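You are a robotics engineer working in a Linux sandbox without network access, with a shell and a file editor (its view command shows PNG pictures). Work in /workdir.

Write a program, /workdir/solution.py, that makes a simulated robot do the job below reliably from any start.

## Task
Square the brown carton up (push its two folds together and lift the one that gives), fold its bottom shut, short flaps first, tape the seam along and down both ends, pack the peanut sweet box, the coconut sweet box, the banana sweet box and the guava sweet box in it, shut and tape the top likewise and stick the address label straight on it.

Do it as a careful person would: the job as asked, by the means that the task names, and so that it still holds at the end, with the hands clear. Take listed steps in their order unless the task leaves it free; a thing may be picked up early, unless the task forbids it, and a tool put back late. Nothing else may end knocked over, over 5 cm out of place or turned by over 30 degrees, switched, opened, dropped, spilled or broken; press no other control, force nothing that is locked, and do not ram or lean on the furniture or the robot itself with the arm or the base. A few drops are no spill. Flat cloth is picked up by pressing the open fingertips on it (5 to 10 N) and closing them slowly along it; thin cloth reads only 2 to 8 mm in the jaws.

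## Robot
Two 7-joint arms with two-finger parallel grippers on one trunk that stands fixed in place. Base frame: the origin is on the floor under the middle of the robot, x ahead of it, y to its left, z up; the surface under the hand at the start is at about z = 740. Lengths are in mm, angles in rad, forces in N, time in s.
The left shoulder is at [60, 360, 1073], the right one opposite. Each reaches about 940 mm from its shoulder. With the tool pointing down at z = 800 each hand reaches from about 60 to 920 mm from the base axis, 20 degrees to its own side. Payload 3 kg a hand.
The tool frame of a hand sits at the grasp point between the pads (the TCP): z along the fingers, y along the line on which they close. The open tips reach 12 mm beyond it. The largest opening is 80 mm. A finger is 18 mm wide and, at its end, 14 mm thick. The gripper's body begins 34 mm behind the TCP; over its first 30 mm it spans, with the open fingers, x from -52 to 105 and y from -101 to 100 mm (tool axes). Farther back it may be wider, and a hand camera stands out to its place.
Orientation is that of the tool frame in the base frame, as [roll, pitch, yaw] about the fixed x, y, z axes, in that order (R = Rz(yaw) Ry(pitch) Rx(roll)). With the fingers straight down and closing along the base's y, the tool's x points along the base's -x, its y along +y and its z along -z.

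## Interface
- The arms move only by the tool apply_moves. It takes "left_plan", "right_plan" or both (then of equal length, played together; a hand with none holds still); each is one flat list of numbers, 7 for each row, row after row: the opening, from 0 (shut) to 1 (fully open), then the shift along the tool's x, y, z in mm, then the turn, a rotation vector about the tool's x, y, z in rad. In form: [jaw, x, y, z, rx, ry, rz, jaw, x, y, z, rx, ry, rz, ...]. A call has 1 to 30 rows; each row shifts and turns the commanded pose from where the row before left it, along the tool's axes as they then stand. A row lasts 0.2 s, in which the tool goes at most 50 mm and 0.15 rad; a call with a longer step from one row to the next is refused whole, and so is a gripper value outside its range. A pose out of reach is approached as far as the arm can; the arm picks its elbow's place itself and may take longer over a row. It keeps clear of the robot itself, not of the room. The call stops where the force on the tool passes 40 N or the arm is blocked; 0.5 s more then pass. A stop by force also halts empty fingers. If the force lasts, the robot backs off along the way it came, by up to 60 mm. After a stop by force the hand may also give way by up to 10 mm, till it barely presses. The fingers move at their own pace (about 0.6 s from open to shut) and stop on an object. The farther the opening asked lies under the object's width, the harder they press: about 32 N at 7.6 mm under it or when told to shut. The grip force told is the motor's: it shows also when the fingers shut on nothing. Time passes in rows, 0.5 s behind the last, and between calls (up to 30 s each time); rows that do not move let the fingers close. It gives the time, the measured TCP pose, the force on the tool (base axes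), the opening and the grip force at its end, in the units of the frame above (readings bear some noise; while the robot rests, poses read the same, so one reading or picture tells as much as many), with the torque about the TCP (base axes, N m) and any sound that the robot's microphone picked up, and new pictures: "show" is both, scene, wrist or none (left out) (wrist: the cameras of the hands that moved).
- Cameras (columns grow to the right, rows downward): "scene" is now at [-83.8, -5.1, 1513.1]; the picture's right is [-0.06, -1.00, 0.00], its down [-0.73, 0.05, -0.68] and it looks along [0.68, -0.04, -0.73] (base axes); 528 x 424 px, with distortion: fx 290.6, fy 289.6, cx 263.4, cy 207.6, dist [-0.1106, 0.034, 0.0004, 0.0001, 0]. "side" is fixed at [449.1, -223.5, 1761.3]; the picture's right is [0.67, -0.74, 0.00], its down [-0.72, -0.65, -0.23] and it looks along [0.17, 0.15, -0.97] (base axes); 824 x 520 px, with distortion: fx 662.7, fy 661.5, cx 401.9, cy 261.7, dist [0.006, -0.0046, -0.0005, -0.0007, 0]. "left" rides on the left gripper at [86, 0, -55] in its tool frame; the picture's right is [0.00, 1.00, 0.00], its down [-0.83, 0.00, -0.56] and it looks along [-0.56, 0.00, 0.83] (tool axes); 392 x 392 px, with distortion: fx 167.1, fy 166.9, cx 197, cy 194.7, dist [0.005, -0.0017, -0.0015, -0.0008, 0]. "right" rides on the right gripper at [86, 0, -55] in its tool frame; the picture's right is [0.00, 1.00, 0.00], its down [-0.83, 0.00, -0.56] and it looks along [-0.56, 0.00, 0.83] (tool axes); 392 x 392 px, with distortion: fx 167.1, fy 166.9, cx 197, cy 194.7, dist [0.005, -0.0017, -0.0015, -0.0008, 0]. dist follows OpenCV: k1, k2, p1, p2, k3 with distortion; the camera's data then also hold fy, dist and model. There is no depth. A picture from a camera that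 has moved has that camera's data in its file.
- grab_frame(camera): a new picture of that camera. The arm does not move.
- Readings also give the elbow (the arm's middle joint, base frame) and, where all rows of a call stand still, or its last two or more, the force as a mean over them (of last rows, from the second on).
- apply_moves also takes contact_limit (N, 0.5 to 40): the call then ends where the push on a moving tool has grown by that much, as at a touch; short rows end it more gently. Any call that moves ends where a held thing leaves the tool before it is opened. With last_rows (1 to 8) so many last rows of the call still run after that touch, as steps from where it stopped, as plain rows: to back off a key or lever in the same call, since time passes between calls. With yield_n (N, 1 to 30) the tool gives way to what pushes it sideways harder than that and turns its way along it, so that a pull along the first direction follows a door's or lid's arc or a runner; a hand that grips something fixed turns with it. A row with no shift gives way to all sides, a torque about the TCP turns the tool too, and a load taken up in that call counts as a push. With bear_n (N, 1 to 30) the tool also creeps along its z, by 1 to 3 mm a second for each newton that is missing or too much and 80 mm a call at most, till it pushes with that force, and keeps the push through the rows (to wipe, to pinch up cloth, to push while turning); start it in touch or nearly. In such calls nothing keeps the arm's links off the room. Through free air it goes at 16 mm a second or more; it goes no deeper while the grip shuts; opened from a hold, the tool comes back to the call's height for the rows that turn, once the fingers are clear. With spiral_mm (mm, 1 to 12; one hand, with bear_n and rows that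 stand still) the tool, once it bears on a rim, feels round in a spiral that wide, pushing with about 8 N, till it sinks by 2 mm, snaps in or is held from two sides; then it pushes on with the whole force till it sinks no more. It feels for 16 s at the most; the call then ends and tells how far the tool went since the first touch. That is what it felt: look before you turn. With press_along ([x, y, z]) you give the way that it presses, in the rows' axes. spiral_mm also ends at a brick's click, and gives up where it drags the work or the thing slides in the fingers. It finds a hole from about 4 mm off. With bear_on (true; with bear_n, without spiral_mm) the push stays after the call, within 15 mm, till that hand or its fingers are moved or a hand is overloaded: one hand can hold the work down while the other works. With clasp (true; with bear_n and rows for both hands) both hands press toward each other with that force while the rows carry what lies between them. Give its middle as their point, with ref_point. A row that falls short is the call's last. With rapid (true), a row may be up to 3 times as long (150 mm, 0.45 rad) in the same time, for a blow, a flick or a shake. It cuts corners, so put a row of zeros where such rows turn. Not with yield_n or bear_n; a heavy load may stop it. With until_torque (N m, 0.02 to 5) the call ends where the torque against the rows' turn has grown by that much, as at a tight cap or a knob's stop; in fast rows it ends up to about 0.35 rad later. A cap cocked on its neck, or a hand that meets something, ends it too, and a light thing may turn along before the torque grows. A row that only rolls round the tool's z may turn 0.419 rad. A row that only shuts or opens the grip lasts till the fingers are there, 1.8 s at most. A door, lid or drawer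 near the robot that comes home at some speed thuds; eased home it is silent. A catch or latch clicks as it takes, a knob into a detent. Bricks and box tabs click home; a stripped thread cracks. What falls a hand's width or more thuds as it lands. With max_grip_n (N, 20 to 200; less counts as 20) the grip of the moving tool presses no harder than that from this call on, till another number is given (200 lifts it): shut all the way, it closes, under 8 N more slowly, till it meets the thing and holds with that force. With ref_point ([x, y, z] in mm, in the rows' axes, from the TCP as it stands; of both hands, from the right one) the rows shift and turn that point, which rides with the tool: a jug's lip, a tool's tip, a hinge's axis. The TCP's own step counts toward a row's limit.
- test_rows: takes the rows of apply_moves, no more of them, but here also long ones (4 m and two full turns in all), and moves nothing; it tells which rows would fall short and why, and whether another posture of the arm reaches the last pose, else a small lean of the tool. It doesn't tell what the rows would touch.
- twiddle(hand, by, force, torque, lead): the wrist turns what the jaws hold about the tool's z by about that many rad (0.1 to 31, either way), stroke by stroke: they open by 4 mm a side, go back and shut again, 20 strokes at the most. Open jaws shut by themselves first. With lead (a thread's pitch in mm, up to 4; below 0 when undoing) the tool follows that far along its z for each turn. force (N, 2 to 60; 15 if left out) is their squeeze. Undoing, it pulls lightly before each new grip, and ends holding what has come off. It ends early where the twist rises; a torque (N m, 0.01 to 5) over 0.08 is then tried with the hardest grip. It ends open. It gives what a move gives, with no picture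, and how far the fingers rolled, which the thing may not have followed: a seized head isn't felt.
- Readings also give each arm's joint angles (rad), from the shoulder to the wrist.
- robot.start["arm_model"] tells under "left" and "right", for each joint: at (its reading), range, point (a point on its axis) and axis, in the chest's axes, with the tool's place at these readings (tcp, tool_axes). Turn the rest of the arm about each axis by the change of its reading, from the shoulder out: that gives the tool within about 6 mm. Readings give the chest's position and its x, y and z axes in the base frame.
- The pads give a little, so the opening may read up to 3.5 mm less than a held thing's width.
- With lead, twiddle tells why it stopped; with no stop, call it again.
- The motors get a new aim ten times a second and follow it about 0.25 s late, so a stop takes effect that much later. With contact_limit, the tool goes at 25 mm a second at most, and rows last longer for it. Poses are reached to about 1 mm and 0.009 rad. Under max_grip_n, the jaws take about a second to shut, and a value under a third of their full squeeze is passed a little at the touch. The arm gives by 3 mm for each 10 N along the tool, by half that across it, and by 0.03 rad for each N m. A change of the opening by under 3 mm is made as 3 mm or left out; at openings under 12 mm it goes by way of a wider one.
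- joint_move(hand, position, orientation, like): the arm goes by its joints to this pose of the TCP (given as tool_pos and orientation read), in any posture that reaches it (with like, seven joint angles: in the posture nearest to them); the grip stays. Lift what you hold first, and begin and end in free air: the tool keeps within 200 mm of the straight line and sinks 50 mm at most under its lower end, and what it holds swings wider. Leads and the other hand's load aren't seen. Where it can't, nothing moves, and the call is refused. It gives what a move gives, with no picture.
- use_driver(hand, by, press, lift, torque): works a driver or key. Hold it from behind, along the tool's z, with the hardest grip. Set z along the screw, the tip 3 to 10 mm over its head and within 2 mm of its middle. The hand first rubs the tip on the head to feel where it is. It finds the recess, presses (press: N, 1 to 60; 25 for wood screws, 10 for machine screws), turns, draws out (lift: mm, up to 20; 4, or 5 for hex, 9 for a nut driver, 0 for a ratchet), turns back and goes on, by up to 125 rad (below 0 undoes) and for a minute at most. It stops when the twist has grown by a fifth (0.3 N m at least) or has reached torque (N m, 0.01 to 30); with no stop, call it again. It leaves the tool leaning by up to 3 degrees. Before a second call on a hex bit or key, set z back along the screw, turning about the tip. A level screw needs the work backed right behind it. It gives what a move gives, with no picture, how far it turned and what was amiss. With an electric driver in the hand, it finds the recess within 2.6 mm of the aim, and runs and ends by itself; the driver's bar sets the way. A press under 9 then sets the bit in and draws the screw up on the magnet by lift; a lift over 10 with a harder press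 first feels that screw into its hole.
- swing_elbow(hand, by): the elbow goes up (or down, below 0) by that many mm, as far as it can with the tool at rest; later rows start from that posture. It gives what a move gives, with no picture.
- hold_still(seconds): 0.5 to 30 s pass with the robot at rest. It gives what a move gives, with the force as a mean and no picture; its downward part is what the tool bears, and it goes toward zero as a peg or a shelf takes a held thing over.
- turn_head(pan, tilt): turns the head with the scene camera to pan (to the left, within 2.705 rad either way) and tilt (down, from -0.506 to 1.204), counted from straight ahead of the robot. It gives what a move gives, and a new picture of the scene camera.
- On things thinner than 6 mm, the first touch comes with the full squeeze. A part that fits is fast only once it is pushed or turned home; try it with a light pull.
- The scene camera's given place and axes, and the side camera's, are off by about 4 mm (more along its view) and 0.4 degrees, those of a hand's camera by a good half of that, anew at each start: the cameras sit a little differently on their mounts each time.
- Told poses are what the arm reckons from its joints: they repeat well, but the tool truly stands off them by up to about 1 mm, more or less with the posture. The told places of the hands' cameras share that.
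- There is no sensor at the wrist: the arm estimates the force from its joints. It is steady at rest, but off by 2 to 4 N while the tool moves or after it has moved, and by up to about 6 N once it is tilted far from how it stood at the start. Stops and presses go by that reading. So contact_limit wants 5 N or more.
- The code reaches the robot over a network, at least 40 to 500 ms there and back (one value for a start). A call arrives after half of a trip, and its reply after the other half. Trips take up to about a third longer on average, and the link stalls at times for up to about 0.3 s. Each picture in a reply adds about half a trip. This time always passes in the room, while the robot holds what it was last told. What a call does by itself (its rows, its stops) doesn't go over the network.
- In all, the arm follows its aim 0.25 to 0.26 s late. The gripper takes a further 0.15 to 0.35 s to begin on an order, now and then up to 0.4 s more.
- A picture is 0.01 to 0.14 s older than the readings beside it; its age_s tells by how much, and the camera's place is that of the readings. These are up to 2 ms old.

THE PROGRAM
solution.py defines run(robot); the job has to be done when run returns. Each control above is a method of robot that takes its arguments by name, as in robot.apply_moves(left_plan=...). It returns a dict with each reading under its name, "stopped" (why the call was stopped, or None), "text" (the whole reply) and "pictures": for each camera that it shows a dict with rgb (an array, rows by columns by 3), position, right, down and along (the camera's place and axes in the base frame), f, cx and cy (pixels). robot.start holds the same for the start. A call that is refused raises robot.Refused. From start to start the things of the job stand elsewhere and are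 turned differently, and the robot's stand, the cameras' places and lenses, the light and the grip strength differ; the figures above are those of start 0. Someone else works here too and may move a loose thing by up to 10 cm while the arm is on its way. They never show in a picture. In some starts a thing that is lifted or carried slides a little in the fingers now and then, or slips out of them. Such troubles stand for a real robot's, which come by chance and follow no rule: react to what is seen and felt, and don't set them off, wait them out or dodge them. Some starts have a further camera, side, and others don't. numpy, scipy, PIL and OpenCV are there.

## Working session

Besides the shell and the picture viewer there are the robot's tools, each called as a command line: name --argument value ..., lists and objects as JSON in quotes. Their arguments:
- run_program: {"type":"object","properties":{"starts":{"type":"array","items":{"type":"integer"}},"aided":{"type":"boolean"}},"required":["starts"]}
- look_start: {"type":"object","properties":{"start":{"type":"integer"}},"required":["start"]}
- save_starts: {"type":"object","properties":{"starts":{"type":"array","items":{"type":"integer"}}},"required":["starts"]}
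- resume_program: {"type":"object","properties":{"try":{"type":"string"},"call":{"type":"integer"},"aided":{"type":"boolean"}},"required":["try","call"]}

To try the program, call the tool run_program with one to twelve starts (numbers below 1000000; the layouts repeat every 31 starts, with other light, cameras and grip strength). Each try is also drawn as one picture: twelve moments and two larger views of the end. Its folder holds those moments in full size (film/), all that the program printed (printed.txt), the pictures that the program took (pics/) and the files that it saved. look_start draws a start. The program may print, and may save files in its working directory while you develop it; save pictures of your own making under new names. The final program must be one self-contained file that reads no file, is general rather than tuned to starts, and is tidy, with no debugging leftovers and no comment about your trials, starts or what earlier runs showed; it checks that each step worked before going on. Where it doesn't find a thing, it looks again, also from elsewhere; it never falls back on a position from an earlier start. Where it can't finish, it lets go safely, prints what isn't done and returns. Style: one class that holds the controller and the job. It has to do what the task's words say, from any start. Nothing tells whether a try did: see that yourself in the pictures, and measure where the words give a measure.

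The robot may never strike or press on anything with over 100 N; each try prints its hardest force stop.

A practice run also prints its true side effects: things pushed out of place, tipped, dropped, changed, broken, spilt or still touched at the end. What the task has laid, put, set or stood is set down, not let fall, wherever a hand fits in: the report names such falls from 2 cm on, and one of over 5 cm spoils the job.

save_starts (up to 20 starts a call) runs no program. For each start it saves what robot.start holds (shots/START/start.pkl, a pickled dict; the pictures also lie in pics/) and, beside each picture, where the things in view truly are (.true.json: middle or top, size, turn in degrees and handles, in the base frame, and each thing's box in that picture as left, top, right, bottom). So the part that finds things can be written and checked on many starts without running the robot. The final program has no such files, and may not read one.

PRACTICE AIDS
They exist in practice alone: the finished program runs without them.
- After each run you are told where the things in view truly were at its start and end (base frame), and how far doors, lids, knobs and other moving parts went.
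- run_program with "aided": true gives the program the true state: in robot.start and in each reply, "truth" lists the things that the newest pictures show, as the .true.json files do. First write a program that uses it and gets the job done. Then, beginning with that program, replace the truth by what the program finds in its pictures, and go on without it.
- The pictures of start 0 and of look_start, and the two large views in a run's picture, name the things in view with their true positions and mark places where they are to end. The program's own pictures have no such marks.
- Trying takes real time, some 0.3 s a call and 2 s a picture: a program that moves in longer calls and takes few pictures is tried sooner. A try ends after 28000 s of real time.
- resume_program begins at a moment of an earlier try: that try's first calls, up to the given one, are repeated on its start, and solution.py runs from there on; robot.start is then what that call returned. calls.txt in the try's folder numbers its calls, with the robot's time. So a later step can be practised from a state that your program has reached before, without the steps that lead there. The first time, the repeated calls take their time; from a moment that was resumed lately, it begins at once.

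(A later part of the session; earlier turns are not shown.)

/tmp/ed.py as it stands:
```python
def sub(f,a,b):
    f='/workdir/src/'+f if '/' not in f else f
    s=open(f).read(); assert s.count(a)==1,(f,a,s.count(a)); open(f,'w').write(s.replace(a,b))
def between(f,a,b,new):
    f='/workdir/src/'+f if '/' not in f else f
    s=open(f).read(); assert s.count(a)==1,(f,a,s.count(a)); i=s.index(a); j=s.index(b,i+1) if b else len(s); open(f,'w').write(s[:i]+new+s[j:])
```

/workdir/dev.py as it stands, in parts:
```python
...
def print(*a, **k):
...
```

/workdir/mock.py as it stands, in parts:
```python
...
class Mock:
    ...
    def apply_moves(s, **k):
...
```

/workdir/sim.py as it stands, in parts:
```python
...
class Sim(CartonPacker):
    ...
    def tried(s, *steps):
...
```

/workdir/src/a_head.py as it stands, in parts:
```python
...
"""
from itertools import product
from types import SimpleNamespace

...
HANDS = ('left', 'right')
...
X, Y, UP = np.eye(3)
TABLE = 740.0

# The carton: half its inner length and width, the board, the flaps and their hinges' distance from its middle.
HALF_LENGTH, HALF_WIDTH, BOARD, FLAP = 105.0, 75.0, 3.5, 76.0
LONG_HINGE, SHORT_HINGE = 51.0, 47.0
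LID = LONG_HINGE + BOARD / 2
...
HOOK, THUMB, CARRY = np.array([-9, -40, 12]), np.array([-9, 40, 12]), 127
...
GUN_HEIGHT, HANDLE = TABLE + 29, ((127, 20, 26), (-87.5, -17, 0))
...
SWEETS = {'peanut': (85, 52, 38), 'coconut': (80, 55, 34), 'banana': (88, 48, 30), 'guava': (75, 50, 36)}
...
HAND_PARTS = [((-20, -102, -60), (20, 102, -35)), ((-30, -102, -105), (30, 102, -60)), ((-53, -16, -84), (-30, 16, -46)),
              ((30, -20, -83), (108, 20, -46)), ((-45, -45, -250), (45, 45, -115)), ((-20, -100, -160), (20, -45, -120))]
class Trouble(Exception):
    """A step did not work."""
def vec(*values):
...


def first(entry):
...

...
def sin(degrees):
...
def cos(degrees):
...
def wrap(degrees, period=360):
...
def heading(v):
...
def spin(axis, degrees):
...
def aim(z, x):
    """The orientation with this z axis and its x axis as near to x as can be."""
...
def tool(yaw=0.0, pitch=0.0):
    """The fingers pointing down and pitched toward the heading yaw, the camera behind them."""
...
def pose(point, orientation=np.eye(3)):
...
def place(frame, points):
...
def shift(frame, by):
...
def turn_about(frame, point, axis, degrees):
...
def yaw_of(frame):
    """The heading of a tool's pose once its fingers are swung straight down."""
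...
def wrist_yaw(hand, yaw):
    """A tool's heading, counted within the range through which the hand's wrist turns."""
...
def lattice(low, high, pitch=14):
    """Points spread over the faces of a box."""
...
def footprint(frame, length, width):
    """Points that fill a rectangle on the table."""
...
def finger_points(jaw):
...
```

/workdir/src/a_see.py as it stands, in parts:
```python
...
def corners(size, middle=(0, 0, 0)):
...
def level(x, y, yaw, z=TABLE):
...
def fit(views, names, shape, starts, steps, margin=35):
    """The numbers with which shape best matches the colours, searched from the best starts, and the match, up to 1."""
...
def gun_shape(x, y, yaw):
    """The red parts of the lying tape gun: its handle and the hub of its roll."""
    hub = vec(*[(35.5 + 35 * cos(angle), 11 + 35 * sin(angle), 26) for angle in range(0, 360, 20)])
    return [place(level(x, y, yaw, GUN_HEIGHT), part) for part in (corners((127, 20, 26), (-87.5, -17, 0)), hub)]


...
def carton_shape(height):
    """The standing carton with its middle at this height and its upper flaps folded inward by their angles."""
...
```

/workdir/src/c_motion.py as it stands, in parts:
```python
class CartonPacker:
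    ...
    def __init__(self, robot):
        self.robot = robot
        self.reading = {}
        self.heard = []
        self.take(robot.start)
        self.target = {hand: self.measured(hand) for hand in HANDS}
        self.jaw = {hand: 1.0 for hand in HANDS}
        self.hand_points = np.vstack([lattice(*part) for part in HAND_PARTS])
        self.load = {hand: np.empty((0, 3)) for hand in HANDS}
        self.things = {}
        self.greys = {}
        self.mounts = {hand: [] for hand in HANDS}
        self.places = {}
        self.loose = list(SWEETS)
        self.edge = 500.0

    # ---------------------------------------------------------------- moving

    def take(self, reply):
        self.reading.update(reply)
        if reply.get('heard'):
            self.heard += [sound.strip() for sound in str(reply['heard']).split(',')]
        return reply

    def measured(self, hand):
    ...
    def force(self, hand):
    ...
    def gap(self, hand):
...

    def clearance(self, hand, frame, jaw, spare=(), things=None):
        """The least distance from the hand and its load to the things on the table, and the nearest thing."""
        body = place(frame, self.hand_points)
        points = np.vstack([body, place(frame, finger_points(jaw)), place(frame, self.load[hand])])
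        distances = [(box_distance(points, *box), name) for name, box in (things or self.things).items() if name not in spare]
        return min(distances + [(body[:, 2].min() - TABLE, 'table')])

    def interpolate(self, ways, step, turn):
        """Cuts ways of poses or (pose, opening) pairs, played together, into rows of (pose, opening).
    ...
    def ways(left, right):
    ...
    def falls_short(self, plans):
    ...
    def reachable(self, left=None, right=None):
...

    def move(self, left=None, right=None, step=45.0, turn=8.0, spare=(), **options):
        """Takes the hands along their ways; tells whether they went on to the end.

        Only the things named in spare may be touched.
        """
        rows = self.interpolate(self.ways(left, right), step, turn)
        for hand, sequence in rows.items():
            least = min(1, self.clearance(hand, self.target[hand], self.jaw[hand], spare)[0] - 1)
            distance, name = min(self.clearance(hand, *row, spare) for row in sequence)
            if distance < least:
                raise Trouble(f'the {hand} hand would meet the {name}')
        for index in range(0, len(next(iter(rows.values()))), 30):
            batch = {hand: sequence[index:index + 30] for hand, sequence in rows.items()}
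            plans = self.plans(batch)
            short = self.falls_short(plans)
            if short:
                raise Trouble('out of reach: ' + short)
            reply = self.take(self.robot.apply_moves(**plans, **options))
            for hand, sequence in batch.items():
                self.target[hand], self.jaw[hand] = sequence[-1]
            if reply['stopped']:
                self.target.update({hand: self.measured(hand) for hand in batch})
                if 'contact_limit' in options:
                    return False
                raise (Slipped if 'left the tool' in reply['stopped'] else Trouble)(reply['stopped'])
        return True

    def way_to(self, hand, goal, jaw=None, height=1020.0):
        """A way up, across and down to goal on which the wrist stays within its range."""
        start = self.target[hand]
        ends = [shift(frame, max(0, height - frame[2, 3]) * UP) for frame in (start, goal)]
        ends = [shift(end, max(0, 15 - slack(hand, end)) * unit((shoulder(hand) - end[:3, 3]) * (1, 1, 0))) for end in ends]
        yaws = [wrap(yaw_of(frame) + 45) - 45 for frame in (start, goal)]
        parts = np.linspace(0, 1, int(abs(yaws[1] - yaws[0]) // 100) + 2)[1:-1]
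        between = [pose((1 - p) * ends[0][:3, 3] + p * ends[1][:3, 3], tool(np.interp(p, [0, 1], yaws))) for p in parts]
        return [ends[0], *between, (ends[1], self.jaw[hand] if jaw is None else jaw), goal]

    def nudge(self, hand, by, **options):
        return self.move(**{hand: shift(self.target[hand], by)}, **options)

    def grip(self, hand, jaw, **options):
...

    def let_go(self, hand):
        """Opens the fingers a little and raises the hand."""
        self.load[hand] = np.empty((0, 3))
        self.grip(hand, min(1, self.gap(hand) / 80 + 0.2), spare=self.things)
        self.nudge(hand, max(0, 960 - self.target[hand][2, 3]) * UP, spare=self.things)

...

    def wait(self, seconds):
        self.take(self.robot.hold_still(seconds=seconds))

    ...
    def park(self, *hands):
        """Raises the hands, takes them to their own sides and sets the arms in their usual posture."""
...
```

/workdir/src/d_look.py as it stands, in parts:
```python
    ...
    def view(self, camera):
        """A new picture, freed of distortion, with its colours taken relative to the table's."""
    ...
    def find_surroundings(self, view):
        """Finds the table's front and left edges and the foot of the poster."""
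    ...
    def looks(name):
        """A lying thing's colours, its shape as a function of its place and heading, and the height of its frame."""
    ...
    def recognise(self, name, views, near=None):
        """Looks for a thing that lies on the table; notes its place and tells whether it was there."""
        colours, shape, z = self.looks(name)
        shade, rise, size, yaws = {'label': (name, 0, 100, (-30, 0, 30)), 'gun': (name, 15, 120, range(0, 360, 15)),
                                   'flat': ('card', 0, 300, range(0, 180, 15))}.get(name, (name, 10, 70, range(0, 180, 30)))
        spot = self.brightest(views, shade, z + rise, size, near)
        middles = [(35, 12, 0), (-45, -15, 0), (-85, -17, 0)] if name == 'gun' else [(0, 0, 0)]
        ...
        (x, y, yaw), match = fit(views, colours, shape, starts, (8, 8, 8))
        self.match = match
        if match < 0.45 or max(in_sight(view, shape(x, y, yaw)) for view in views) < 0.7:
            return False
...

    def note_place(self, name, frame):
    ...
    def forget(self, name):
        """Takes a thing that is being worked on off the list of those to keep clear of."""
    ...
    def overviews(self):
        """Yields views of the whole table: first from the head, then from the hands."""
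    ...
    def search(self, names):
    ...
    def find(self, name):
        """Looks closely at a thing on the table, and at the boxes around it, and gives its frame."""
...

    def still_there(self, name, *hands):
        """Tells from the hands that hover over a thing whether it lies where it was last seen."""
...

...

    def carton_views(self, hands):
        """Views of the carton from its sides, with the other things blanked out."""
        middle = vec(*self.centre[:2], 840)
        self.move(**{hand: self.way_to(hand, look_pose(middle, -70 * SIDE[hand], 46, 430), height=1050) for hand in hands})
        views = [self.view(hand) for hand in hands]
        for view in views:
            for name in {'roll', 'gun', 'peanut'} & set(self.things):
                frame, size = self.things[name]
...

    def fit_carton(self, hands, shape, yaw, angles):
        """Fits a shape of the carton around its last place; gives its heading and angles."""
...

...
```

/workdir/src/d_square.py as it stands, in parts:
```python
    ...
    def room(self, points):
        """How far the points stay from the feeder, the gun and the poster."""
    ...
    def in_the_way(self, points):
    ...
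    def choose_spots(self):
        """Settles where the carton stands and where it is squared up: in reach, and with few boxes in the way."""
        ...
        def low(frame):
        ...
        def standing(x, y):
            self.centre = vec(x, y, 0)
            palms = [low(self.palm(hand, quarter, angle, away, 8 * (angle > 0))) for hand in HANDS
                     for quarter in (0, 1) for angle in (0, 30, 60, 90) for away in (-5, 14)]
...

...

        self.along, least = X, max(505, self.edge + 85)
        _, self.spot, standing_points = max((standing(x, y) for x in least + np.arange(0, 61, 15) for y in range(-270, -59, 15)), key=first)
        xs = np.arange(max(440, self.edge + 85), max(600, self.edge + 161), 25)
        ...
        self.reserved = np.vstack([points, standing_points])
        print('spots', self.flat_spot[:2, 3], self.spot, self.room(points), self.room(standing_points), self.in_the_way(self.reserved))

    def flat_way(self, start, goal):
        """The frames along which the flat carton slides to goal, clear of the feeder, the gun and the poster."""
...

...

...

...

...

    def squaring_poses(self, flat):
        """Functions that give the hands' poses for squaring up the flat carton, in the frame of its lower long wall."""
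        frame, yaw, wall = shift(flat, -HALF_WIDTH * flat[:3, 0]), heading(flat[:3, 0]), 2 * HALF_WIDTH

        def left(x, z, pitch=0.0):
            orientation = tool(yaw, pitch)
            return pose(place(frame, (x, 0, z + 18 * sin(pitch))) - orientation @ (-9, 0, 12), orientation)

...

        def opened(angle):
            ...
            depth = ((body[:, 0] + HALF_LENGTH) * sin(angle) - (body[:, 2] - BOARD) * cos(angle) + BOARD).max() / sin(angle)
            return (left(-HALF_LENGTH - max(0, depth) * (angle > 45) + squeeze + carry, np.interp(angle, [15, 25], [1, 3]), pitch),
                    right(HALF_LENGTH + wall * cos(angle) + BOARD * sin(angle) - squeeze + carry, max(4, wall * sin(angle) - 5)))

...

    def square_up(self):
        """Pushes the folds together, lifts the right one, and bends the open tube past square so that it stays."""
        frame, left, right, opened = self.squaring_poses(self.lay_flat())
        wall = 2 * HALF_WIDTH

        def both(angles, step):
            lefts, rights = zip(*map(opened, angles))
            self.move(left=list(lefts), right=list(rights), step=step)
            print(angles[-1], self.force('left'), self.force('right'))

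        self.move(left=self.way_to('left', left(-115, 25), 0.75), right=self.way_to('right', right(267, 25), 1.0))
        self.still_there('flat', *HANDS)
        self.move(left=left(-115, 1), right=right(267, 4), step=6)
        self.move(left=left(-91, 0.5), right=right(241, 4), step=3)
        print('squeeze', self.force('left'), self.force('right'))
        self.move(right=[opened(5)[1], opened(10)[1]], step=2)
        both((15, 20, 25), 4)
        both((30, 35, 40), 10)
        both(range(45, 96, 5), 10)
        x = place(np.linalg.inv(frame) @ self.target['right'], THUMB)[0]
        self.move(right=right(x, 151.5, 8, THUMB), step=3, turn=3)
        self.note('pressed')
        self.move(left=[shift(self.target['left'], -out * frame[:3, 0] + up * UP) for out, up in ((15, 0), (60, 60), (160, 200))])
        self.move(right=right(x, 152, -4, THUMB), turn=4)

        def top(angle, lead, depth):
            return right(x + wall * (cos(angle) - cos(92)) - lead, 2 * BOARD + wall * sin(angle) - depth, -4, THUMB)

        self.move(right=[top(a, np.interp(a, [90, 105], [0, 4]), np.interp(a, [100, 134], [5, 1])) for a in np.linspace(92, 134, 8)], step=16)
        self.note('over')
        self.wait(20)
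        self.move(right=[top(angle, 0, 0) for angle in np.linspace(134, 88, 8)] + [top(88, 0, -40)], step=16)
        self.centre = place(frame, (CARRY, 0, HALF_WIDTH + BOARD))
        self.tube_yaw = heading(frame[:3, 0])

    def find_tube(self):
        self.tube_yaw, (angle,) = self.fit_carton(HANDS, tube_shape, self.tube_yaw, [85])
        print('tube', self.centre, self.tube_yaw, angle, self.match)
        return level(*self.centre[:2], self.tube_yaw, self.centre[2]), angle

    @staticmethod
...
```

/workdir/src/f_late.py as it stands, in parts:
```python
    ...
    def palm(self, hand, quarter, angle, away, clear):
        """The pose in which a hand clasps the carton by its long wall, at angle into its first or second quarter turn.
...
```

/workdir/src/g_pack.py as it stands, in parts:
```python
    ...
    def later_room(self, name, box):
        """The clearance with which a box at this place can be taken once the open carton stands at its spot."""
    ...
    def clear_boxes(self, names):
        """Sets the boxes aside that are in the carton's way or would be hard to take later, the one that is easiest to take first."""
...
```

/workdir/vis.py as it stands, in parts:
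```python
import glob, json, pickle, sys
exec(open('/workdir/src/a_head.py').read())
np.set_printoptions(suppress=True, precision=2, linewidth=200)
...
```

```bash
cd /workdir; cat > /tmp/rw1.py <<'EOF'
exec(open('/tmp/ed.py').read())
sub('a_head.py', "from itertools import product\n", "from contextlib import suppress\nfrom functools import partial\nfrom itertools import product\n")
sub('a_head.py', "TABLE = 740.0\n", "TABLE = 740.0\n\n# How far an arm gives for each newton, the push that ends a careful approach, and how often a step is tried.\nGIVE, TOUCH, TRIES = 0.3, 10, 5\n")
sub('a_see.py', "corners((127, 20, 26), (-87.5, -17, 0))", "corners(*HANDLE)")
f = 'c_motion.py'
between(f, "        self.reading = {}\n", "    # ---------------------------------------------------------------- moving", '''        self.reading, self.heard = {}, []
        self.take(robot.start)
        self.target = {hand: self.measured(hand) for hand in HANDS}
        self.jaw = {hand: 1.0 for hand in HANDS}
        self.hand_points = np.vstack([lattice(*part) for part in HAND_PARTS])
        self.put_down = {}  # for a hand that holds something, the function that sets it down safely

        self.greys, self.mounts = {}, {hand: [] for hand in HANDS}
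        self.edge = self.left_edge = 500.0
        self.places, self.things = {}, {}  # the frames of what has been found, and the boxes to keep clear of
        self.spot = self.flat_spot = self.tube_spot = self.reserved = self.needed = None

        self.centre, self.along = None, X
        self.flaps = None  # the angles of the upper flaps while the carton stands: left, right, near, far
        self.quarters = [0, 1]
        self.loose = list(SWEETS)
        self.gun = self.gun_home = self.in_gun = None
        self.bite = 0

''')
sub(f, '''    def clearance(self, hand, frame, jaw, spare=(), things=None):
        """The least distance from the hand and its load to the things on the table, and the nearest thing."""
        body = place(frame, self.hand_points)
        points = np.vstack([body, place(frame, finger_points(jaw)), place(frame, self.load[hand])])
''', '''    def clearance(self, frame, jaw, spare=(), things=None):
        """The least distance from a hand in this pose to the things on the table, and the nearest thing."""
        body = place(frame, self.hand_points)
        points = np.vstack([body, place(frame, finger_points(jaw))])
''')
between(f, "    def move(self", "    def way_to", '''    def move(self, left=None, right=None, step=45.0, turn=8.0, spare=(), **options):
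        """Takes the hands along their ways. Only the things named in spare may be touched."""
        rows = self.interpolate(self.ways(left, right), step, turn)
        for hand, sequence in rows.items():
            least = min(1, self.clearance(self.target[hand], self.jaw[hand], spare)[0] - 1)
            distance, name = min(self.clearance(*row, spare) for row in sequence)
            if distance < least:
                raise Trouble(f'the {hand} hand would meet the {name}')
        for index in range(0, len(next(iter(rows.values()))), 30):
            batch = {hand: sequence[index:index + 30] for hand, sequence in rows.items()}
            plans = self.plans(batch)
            short = self.falls_short(plans)
            if short:
                raise Trouble('out of reach: ' + short)
            stopped = self.take(self.robot.apply_moves(**plans, **options))['stopped']
            for hand, sequence in batch.items():
                self.target[hand], self.jaw[hand] = sequence[-1]
            if stopped:
                self.target.update({hand: self.measured(hand) for hand in batch})
                if 'left the tool' in stopped:
                    self.put_down.clear()
                raise Trouble(stopped)

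''')
sub(f, "wrap(yaw_of(frame) + 45) - 45", "wrist_yaw(hand, yaw_of(frame))")
sub(f, "        return self.move(**{hand: shift(self.target[hand], by)}, **options)\n", "        self.move(**{hand: shift(self.target[hand], by)}, **options)\n")
between(f, "    def let_go", "    def wait", '''    def press(self, hand, force, reach, spare=()):
        """Lowers a hand in small steps, by reach at most, until it pushes with about force; gives its height at the touch."""
        rest, lowest = self.force(hand)[2], self.target[hand][2, 3] - reach
        load = 0
        while load < force - 2:
            if self.target[hand][2, 3] < lowest:
                raise Trouble(f'the {hand} hand finds nothing to press on')
            self.nudge(hand, -np.clip(GIVE * (force - load), 1, 3) * UP, step=2, spare=spare)
            load = self.force(hand)[2] - rest
        return self.target[hand][2, 3] + GIVE * load

''')
sub(f, "> 0.5:", "> 0.35:")
open('/workdir/src/' + f, 'a').write('''
    def retreat(self):
        """Sets down what is held, frees the hands and takes them out of the way, the empty ones first."""
        for hand in sorted(HANDS, key=lambda hand: hand in self.put_down):
            actions = [partial(self.grip, hand, min(1, self.gap(hand) / 80 + 0.2), spare=self.things),
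                       lambda: self.nudge(hand, -40 * self.target[hand][:3, 2], step=15, spare=self.things),
                       lambda: self.nudge(hand, max(0, 1000 - self.target[hand][2, 3]) * UP, step=25, spare=self.things)]
            for action in [self.put_down.pop(hand)] if hand in self.put_down else actions:
                with suppress(Trouble, self.robot.Refused):
                    action()
        for hand in HANDS:
            with suppress(Trouble, self.robot.Refused):
                self.park(hand)
''')

f = 'd_look.py'
sub(f, "        self.match = match\n        if match < 0.45 or max", "        if match < 0.45 or max")
between(f, "    def still_there", "    def carton_views", '''    def confirm(self, name, *hands):
        """Makes sure, with the hands that hover over a thing, that it still lies where it was last seen."""
        colours, shape, _ = self.looks(name)
        before = vec(*self.places[name][:2, 3], heading(self.places[name][:3, 0]))
        now, match = fit([self.view(hand) for hand in hands], colours, shape, [before], (5, 5, 3))
        if match < 0.45 or (np.abs(now - before) > (10, 10, 7)).any():
            raise Trouble(f'the {name} has been moved')

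    def survey(self):
        """Finds everything, first from afar and then from close by, and plans where to work."""
        self.find_surroundings(next(self.overviews()))
        self.find_surroundings(self.view('scene'))
        self.search(['flat', 'gun', 'label', *SWEETS])
        for name in ('gun', 'flat'):
            self.find(name)
        self.park('right')
        for name in (*SWEETS, 'label'):
            self.find(name)
        self.choose_spots()

''')
sub(f, "        middle = vec(*self.centre[:2], 840)\n", '''        middle = vec(*self.centre[:2], 840)
        for hand in hands:
            if abs(self.reading[hand + '_joint angles'][2]) > 0.25:
                self.park(hand)
''')
between(f, "    def fit_carton", None, '''    def fit_carton(self, hands, *guesses):
        """Fits each guess (shape, heading, angles) around the carton's last place; gives the best one's number, heading and angles."""
        for _ in range(3):
            views, (x, y) = self.carton_views(hands), self.centre[:2]
            fits = [fit(views, ['card'], shape, [(x + a, y + b, yaw, *angles) for a, b in product((0, -70, 70), repeat=2)],
                        (6, 6, 3, *[10] * len(angles))) for shape, yaw, angles in guesses]
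            best = int(np.argmax([match for _, match in fits]))
            found, match = fits[best]
            self.centre = vec(*found[:2], self.centre[2])
            if match > 0.6 and np.hypot(*(found[:2] - (x, y))) < 60:
                return best, found[2], found[3:]
        raise Trouble('the carton does not stand as it should')

    def find_carton(self, *hands):
        """Finds the standing carton and gives the angles of its upper flaps."""
        _, yaw, angles = self.fit_carton(hands or HANDS, (carton_shape(self.centre[2]), heading(self.along), self.flaps))
        self.along = spin(UP, yaw) @ X
        return np.minimum(angles, 90)

    def check_carton(self, flaps, play):
        """Makes sure that the carton has kept its place and that its upper flaps stand within play of these angles."""
        before, self.flaps = self.centre, flaps
        angles = self.find_carton()
        if np.linalg.norm(self.centre - before) > 25:
            raise Trouble('the carton has slid away')
        if (np.abs(angles - flaps) > play).any():
            raise Trouble('the flaps do not stand as they should')
''')

f = 'd_square.py'
sub(f, '''            self.centre = vec(x, y, 0)
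            palms = [low(self.palm(hand, quarter, angle,''', '''            palms = [low(self.palm(hand, level(x, y, 0), quarter, angle,''')
sub(f, "        self.along, least = X, max(505, self.edge + 85)\n", "        least = max(505, self.edge + 85)\n")
sub(f, "        print('spots', self.flat_spot[:2, 3], self.spot, self.room(points), self.room(standing_points), self.in_the_way(self.reserved))\n", "")
between(f, "    def flat_way", "    def squaring_poses", '''    def sliding_way(self, start, goal, room):
        """A short way of frames along which a thing slides from start to goal; room tells how freely it passes a way."""
        yaw, turn = heading(start[:3, 0]), wrap(heading(goal[:3, 0]) - heading(start[:3, 0]))
        ends = vec((*start[:2, 3], yaw), (*goal[:2, 3], yaw + turn))

        def frames(stops):
            return [level(*numbers, start[2, 3]) for a, b in zip(stops, stops[1:])
                    for numbers in np.linspace(a, b, int(np.abs((b - a) / (20, 20, 6)).max()) + 2)[1:]]

        middle = ends.mean(0)
        vias = [(x, y) for x in middle[0] + np.arange(-120, 121, 40) for y in middle[1] + np.arange(-120, 121, 40) if x > self.edge + 50]
        stops = [[ends[0], vec(*via, yaw + a * turn), vec(*via, yaw + b * turn), ends[1]]
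                 for via in vias for a, b in ((0, 1), (0, 0), (1, 1), (0.5, 0.5))]
        return [start, *max(map(frames, [ends, *stops]), key=lambda way: min(room(way), 15) - len(way) / 5)]

    def drag(self, way, height):
        """Presses the right fingertips on the middle of the carton and slides it along the table by these frames."""
        turn = wrap(heading(way[-1][:3, 0]) - heading(way[0][:3, 0]))
        touch = pose(way[0][:3, 3] + (height + 12) * UP, tool(-turn / 2 - abs(turn) / 4))
        self.move(right=self.way_to('right', shift(touch, 70 * UP), 1.0))
        self.move(right=shift(touch, 7 * UP), step=8, spare=['flat'], contact_limit=TOUCH)
        if 'flat' in self.things:
            self.confirm('flat', 'right')
            self.forget('flat')
        self.press('right', 12, 18)
        touch = np.linalg.inv(way[0]) @ self.target['right']
        way = [*way[1:], way[-1] @ pose((0, 0, 0), spin(UP, 0.08 * turn + np.clip(0.6 * turn, -4, 4)))]
        self.move(right=[frame @ touch for frame in way], step=8, turn=4)
        self.nudge('right', 60 * UP)

    def lay_flat(self):
        """Slides the flat carton to where it is squared, with its bottom flaps toward the robot."""
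        outline = lattice(vec(-184, -127, 5), vec(184, 127, 5.1), 30)
        outline = outline[(np.abs(outline[:, :2]) == (184, 127)).any(1) & (outline[:, 2] == 5)]
        for _ in range(8):
            flat = self.find('flat')
            way = self.sliding_way(flat, self.flat_spot, lambda frames: self.room(np.vstack([place(frame, outline) for frame in frames])))
            swept = np.vstack([self.reserved, *[footprint(frame, 370, 260) for frame in way[2::2]]])
            self.needed = np.vstack([swept, footprint(flat, 370, 260)])
            awkward = [name for name in SWEETS if name in self.in_the_way(swept) or self.later_room(name, self.places[name]) < 5]
            if awkward:
                self.clear_boxes(awkward)
            elif np.linalg.norm(flat[:2, 3] - self.flat_spot[:2, 3]) < 12 and abs(wrap(heading(flat[:3, 0]) + 90)) < 4:
                self.forget('flat')
                return flat
            else:
                self.drag(way, 10)
                self.note_place('flat', way[-1])
        raise Trouble('the flat carton does not slide')

''')
sub(f, '''    def squaring_poses(self, flat):
        """Functions that give the hands' poses for squaring up the flat carton, in the frame of its lower long wall."""
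''', '''    def squaring_poses(self, flat, sag=0.0):
        """Functions that give the hands' poses for squaring up the flat carton, in the frame of its lower long wall.

        The left fingertips, which hang lower than aimed by sag, skim the table.
        """
''')
sub(f, "(x, 0, z + 18 * sin(pitch))", "(x, 0, z + sag + 18 * sin(pitch))")
sub(f, "np.interp(angle, [15, 25], [1, 3])", "np.interp(angle, [15, 25, 45], [2, 4, 6])")
between(f, "    def square_up", None, '''    def square_up(self):
        """Pushes the folds together, lifts the right one, and bends the open tube past square so that it stays."""
        flat = self.lay_flat()
        frame, left, right, _ = self.squaring_poses(flat)
        self.move(left=self.way_to('left', left(-115, 30), 0.75), right=self.way_to('right', right(267, 30), 1.0))
        self.move(left=left(-115, 6), right=right(267, 6), step=5, contact_limit=TOUCH)
        self.confirm('flat', *HANDS)
        _, left, right, opened = self.squaring_poses(flat, self.press('left', 8, 12) - left(-115, 0)[2, 3])

        def both(angles, step):
            lefts, rights = zip(*map(opened, angles))
            self.move(left=list(lefts), right=list(rights), step=step)

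        def squeeze():
            return (self.force('right') - self.force('left')) @ frame[:3, 0] / 2

        self.move(left=[left(-115, 2), left(-91, 2)], right=[right(267, 4), right(241, 4)], step=3)
        if squeeze() < 16:
            raise Trouble('the folds are not between the fingers')
        self.move(right=[opened(5)[1], opened(10)[1]], step=2)
        both((15, 20, 25), 4)
        both((30, 35, 40), 8)
        if squeeze() > 14:
            raise Trouble('the carton does not open')
        both(range(45, 96, 5), 8)
        self.bend_tube(frame, right)

    def bend_tube(self, frame, right):
        """Takes the open tube over with one fingertip on its top, leans it far past square and lets it come back."""
        x, wall = place(np.linalg.inv(frame) @ self.target['right'], THUMB)[0], 2 * HALF_WIDTH

        def top(angle, lead, depth):
            return right(x + wall * (cos(angle) - cos(92)) - lead, 2 * BOARD + wall * sin(angle) - depth, -4, THUMB)

        self.move(right=right(x, 151.5, 8, THUMB), step=3, turn=3)
        self.move(left=[shift(self.target['left'], -out * frame[:3, 0] + up * UP) for out, up in ((15, 0), (60, 60), (160, 200))])
        self.move(right=right(x, 152, -4, THUMB), turn=4)
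        self.move(right=[top(a, np.interp(a, [90, 105], [0, 4]), np.interp(a, [100, 134], [5, 1])) for a in np.linspace(92, 134, 8)], step=16)
        self.wait(20)
        self.move(right=[top(angle, 0, 0) for angle in np.linspace(134, 88, 8)] + [top(88, 0, -40)], step=16)
        self.centre, self.along = place(frame, (CARRY, 0, HALF_WIDTH + BOARD)), frame[:3, 0]
        _, yaw, (angle,) = self.fit_carton(HANDS, (tube_shape, heading(self.along), [85]))
        self.along = spin(UP, yaw) @ X
        if abs(angle - 90) > 20:
            raise Trouble('the carton does not stay square')

    @staticmethod
    def pinch(frame, hinge, inward):
        """The pose in which the right hand pinches a long flap; hinge and the way toward it are given in frame."""
        return frame @ pose(hinge - 66 * inward, aim(cos(25) * inward + sin(25) * X, cos(25) * X - sin(25) * inward))

    def upright_pinch(self, x, y, yaw, rise=0):
        """The pose in which the right hand holds the standing tube, whose heading is counted from 180."""
        return self.pinch(level(x, y, 180 + yaw, TABLE + LONG_HINGE + FLAP + rise), vec(10, HALF_WIDTH + BOARD / 2, LONG_HINGE), -UP)

    def take_flap(self, way):
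        self.move(right=way[:-2])
        self.move(right=way[-2:], step=20)
        if not 2.5 < self.grip('right', 0, max_grip_n=200) < 6:
            raise Trouble('the flap is not between the fingers')

    def carry_tube(self, yaw):
        """Turns the hanging tube from this heading and stands it on its spot."""
        start, goal = vec(*self.centre[:2], yaw), vec(*self.spot, 0)
        self.move(right=[self.upright_pinch(*numbers, 20) for numbers in np.linspace(start, goal, 4)[1:]], step=20, turn=5)
        self.centre[:2], self.along = self.spot, X
        self.move(right=self.upright_pinch(*goal, 5), step=4)
        self.grip('right', 0.5)
        self.move(right=self.target['right'] @ pose((0, 0, -70)))

    def tip_up(self, yaw, angle):
        """Takes the lying tube by its upper bottom flap and stands it up, or slides it to where the hand can do so."""
        tube = level(*self.centre[:2], yaw, TABLE + HALF_WIDTH + BOARD)
        grasp = self.pinch(tube, vec(HALF_WIDTH * cos(angle), -LONG_HINGE, HALF_WIDTH * sin(angle) + 1.5), cos(22) * Y - sin(22) * UP)
        ready = shift(grasp, -28 * tube[:3, 1])
        approach = [*self.way_to('right', shift(ready, 45 * UP), 1.0), ready, grasp]
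        tipping = [shift(turn_about(grasp, tube[:3, 3], -tube[:3, 0], turn), np.interp(turn, [0, 15, 45], [0, 45, 75]) * UP)
                   for turn in (5, 10, 15, 30, 45, 60, 70)]
        if self.reachable(right=approach + tipping):
            self.take_flap(approach)
            self.move(right=tipping, step=15, turn=4)
            self.carry_tube(yaw + 180)
        else:
            self.drag([tube, level(*self.tube_spot, -90, tube[2, 3])], BOARD - HALF_WIDTH + 2 * HALF_WIDTH * sin(angle))
            self.centre[:2], self.along, self.tube_spot = self.tube_spot, -Y, self.tube_spot + 15

    def stand_up(self):
        """Stands the tube on its top flaps at its spot, its length pointing ahead."""
        height = TABLE + LONG_HINGE + FLAP
        for _ in range(6):
            yaw = heading(self.along)
            standing, yaw, angles = self.fit_carton(HANDS, (tube_shape, wrap(yaw + 90, 180) - 90, [85]), (carton_shape(height), yaw, [0] * 4))
            self.along = spin(UP, yaw) @ X
            if standing and np.linalg.norm(self.centre[:2] - self.spot) < 18 and abs(wrap(yaw, 180)) < 4:
                self.centre[2], self.along, self.flaps = height, spin(UP, wrap(yaw, 180)) @ X, [0] * 4
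                return
            self.park(*HANDS)
            if standing:
                yaw = wrap(yaw - 45, 180) + 45
                grasp = self.upright_pinch(*self.centre[:2], yaw)
                self.take_flap([*self.way_to('right', grasp @ pose((0, 0, -70)), 0.7, 1080), grasp @ pose((0, 0, -40)), grasp])
                self.nudge('right', 20 * UP, step=5)
                self.carry_tube(yaw)
            else:
                self.tip_up(yaw, angles[0])
        raise Trouble('the carton does not stand on its spot')

''')
EOF
python3 /tmp/rw1.py && python3 - <<'EOF'
import pickle, numpy as np
L = pickle.load(open('/workdir/layouts.pkl','rb'))
print([tuple(int(v) for v in L[n]['gun']) for n in range(31)])
EOF
grep -h "stop\|left the" runs/091*/log.txt | sed -E 's/.*\]//' | sort | uniq -c
```

```text
[(696, -623, 10), (714, -666, 10), (714, -566, 10), (768, -648, 15), (692, -490, 10), (703, -667, 30), (783, -542, -14), (636, -631, 10), (740, -706, 10), (864, -450, 5), (638, -475, 10), (692, -530, 10), (692, -586, 10), (771, -689, 6), (740, -689, 10), (686, -716, 10), (756, -628, 2), (738, -625, 10), (736, -647, 10), (740, -611, 10), (670, -669, 12), (624, -630, 18), (614, -566, 10), (736, -615, 10), (485, -483, 24), (640, -606, 10), (542, -594, -1), (742, -680, 10), (714, -466, 10), (790, -547, 10), (603, -632, 7)]
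      1   stopped in row 1 (left hand): the force on the tool passed its limit at 40 N (the readings are from after the stop); the commanded pose is now the measured one
      1   stopped in row 10 (left hand): the force on the tool passed its limit at 40 N (the readings are from after the stop); the commanded pose is now the measured one
      1   stopped in row 2 (right hand): the force on the tool passed its limit at 40 N (the readings are from after the stop); the commanded pose is now the measured one
      2   stopped in row 4 (left hand): the force on the tool passed its limit at 40 N (the readings are from after the stop); the commanded pose is now the measured one
      1   stopped in row 4 (right hand): the held thing left the tool; the commanded pose is now the measured one
      1   stopped in row 5 (left hand): the held thing left the tool; the commanded pose is now the measured one
```

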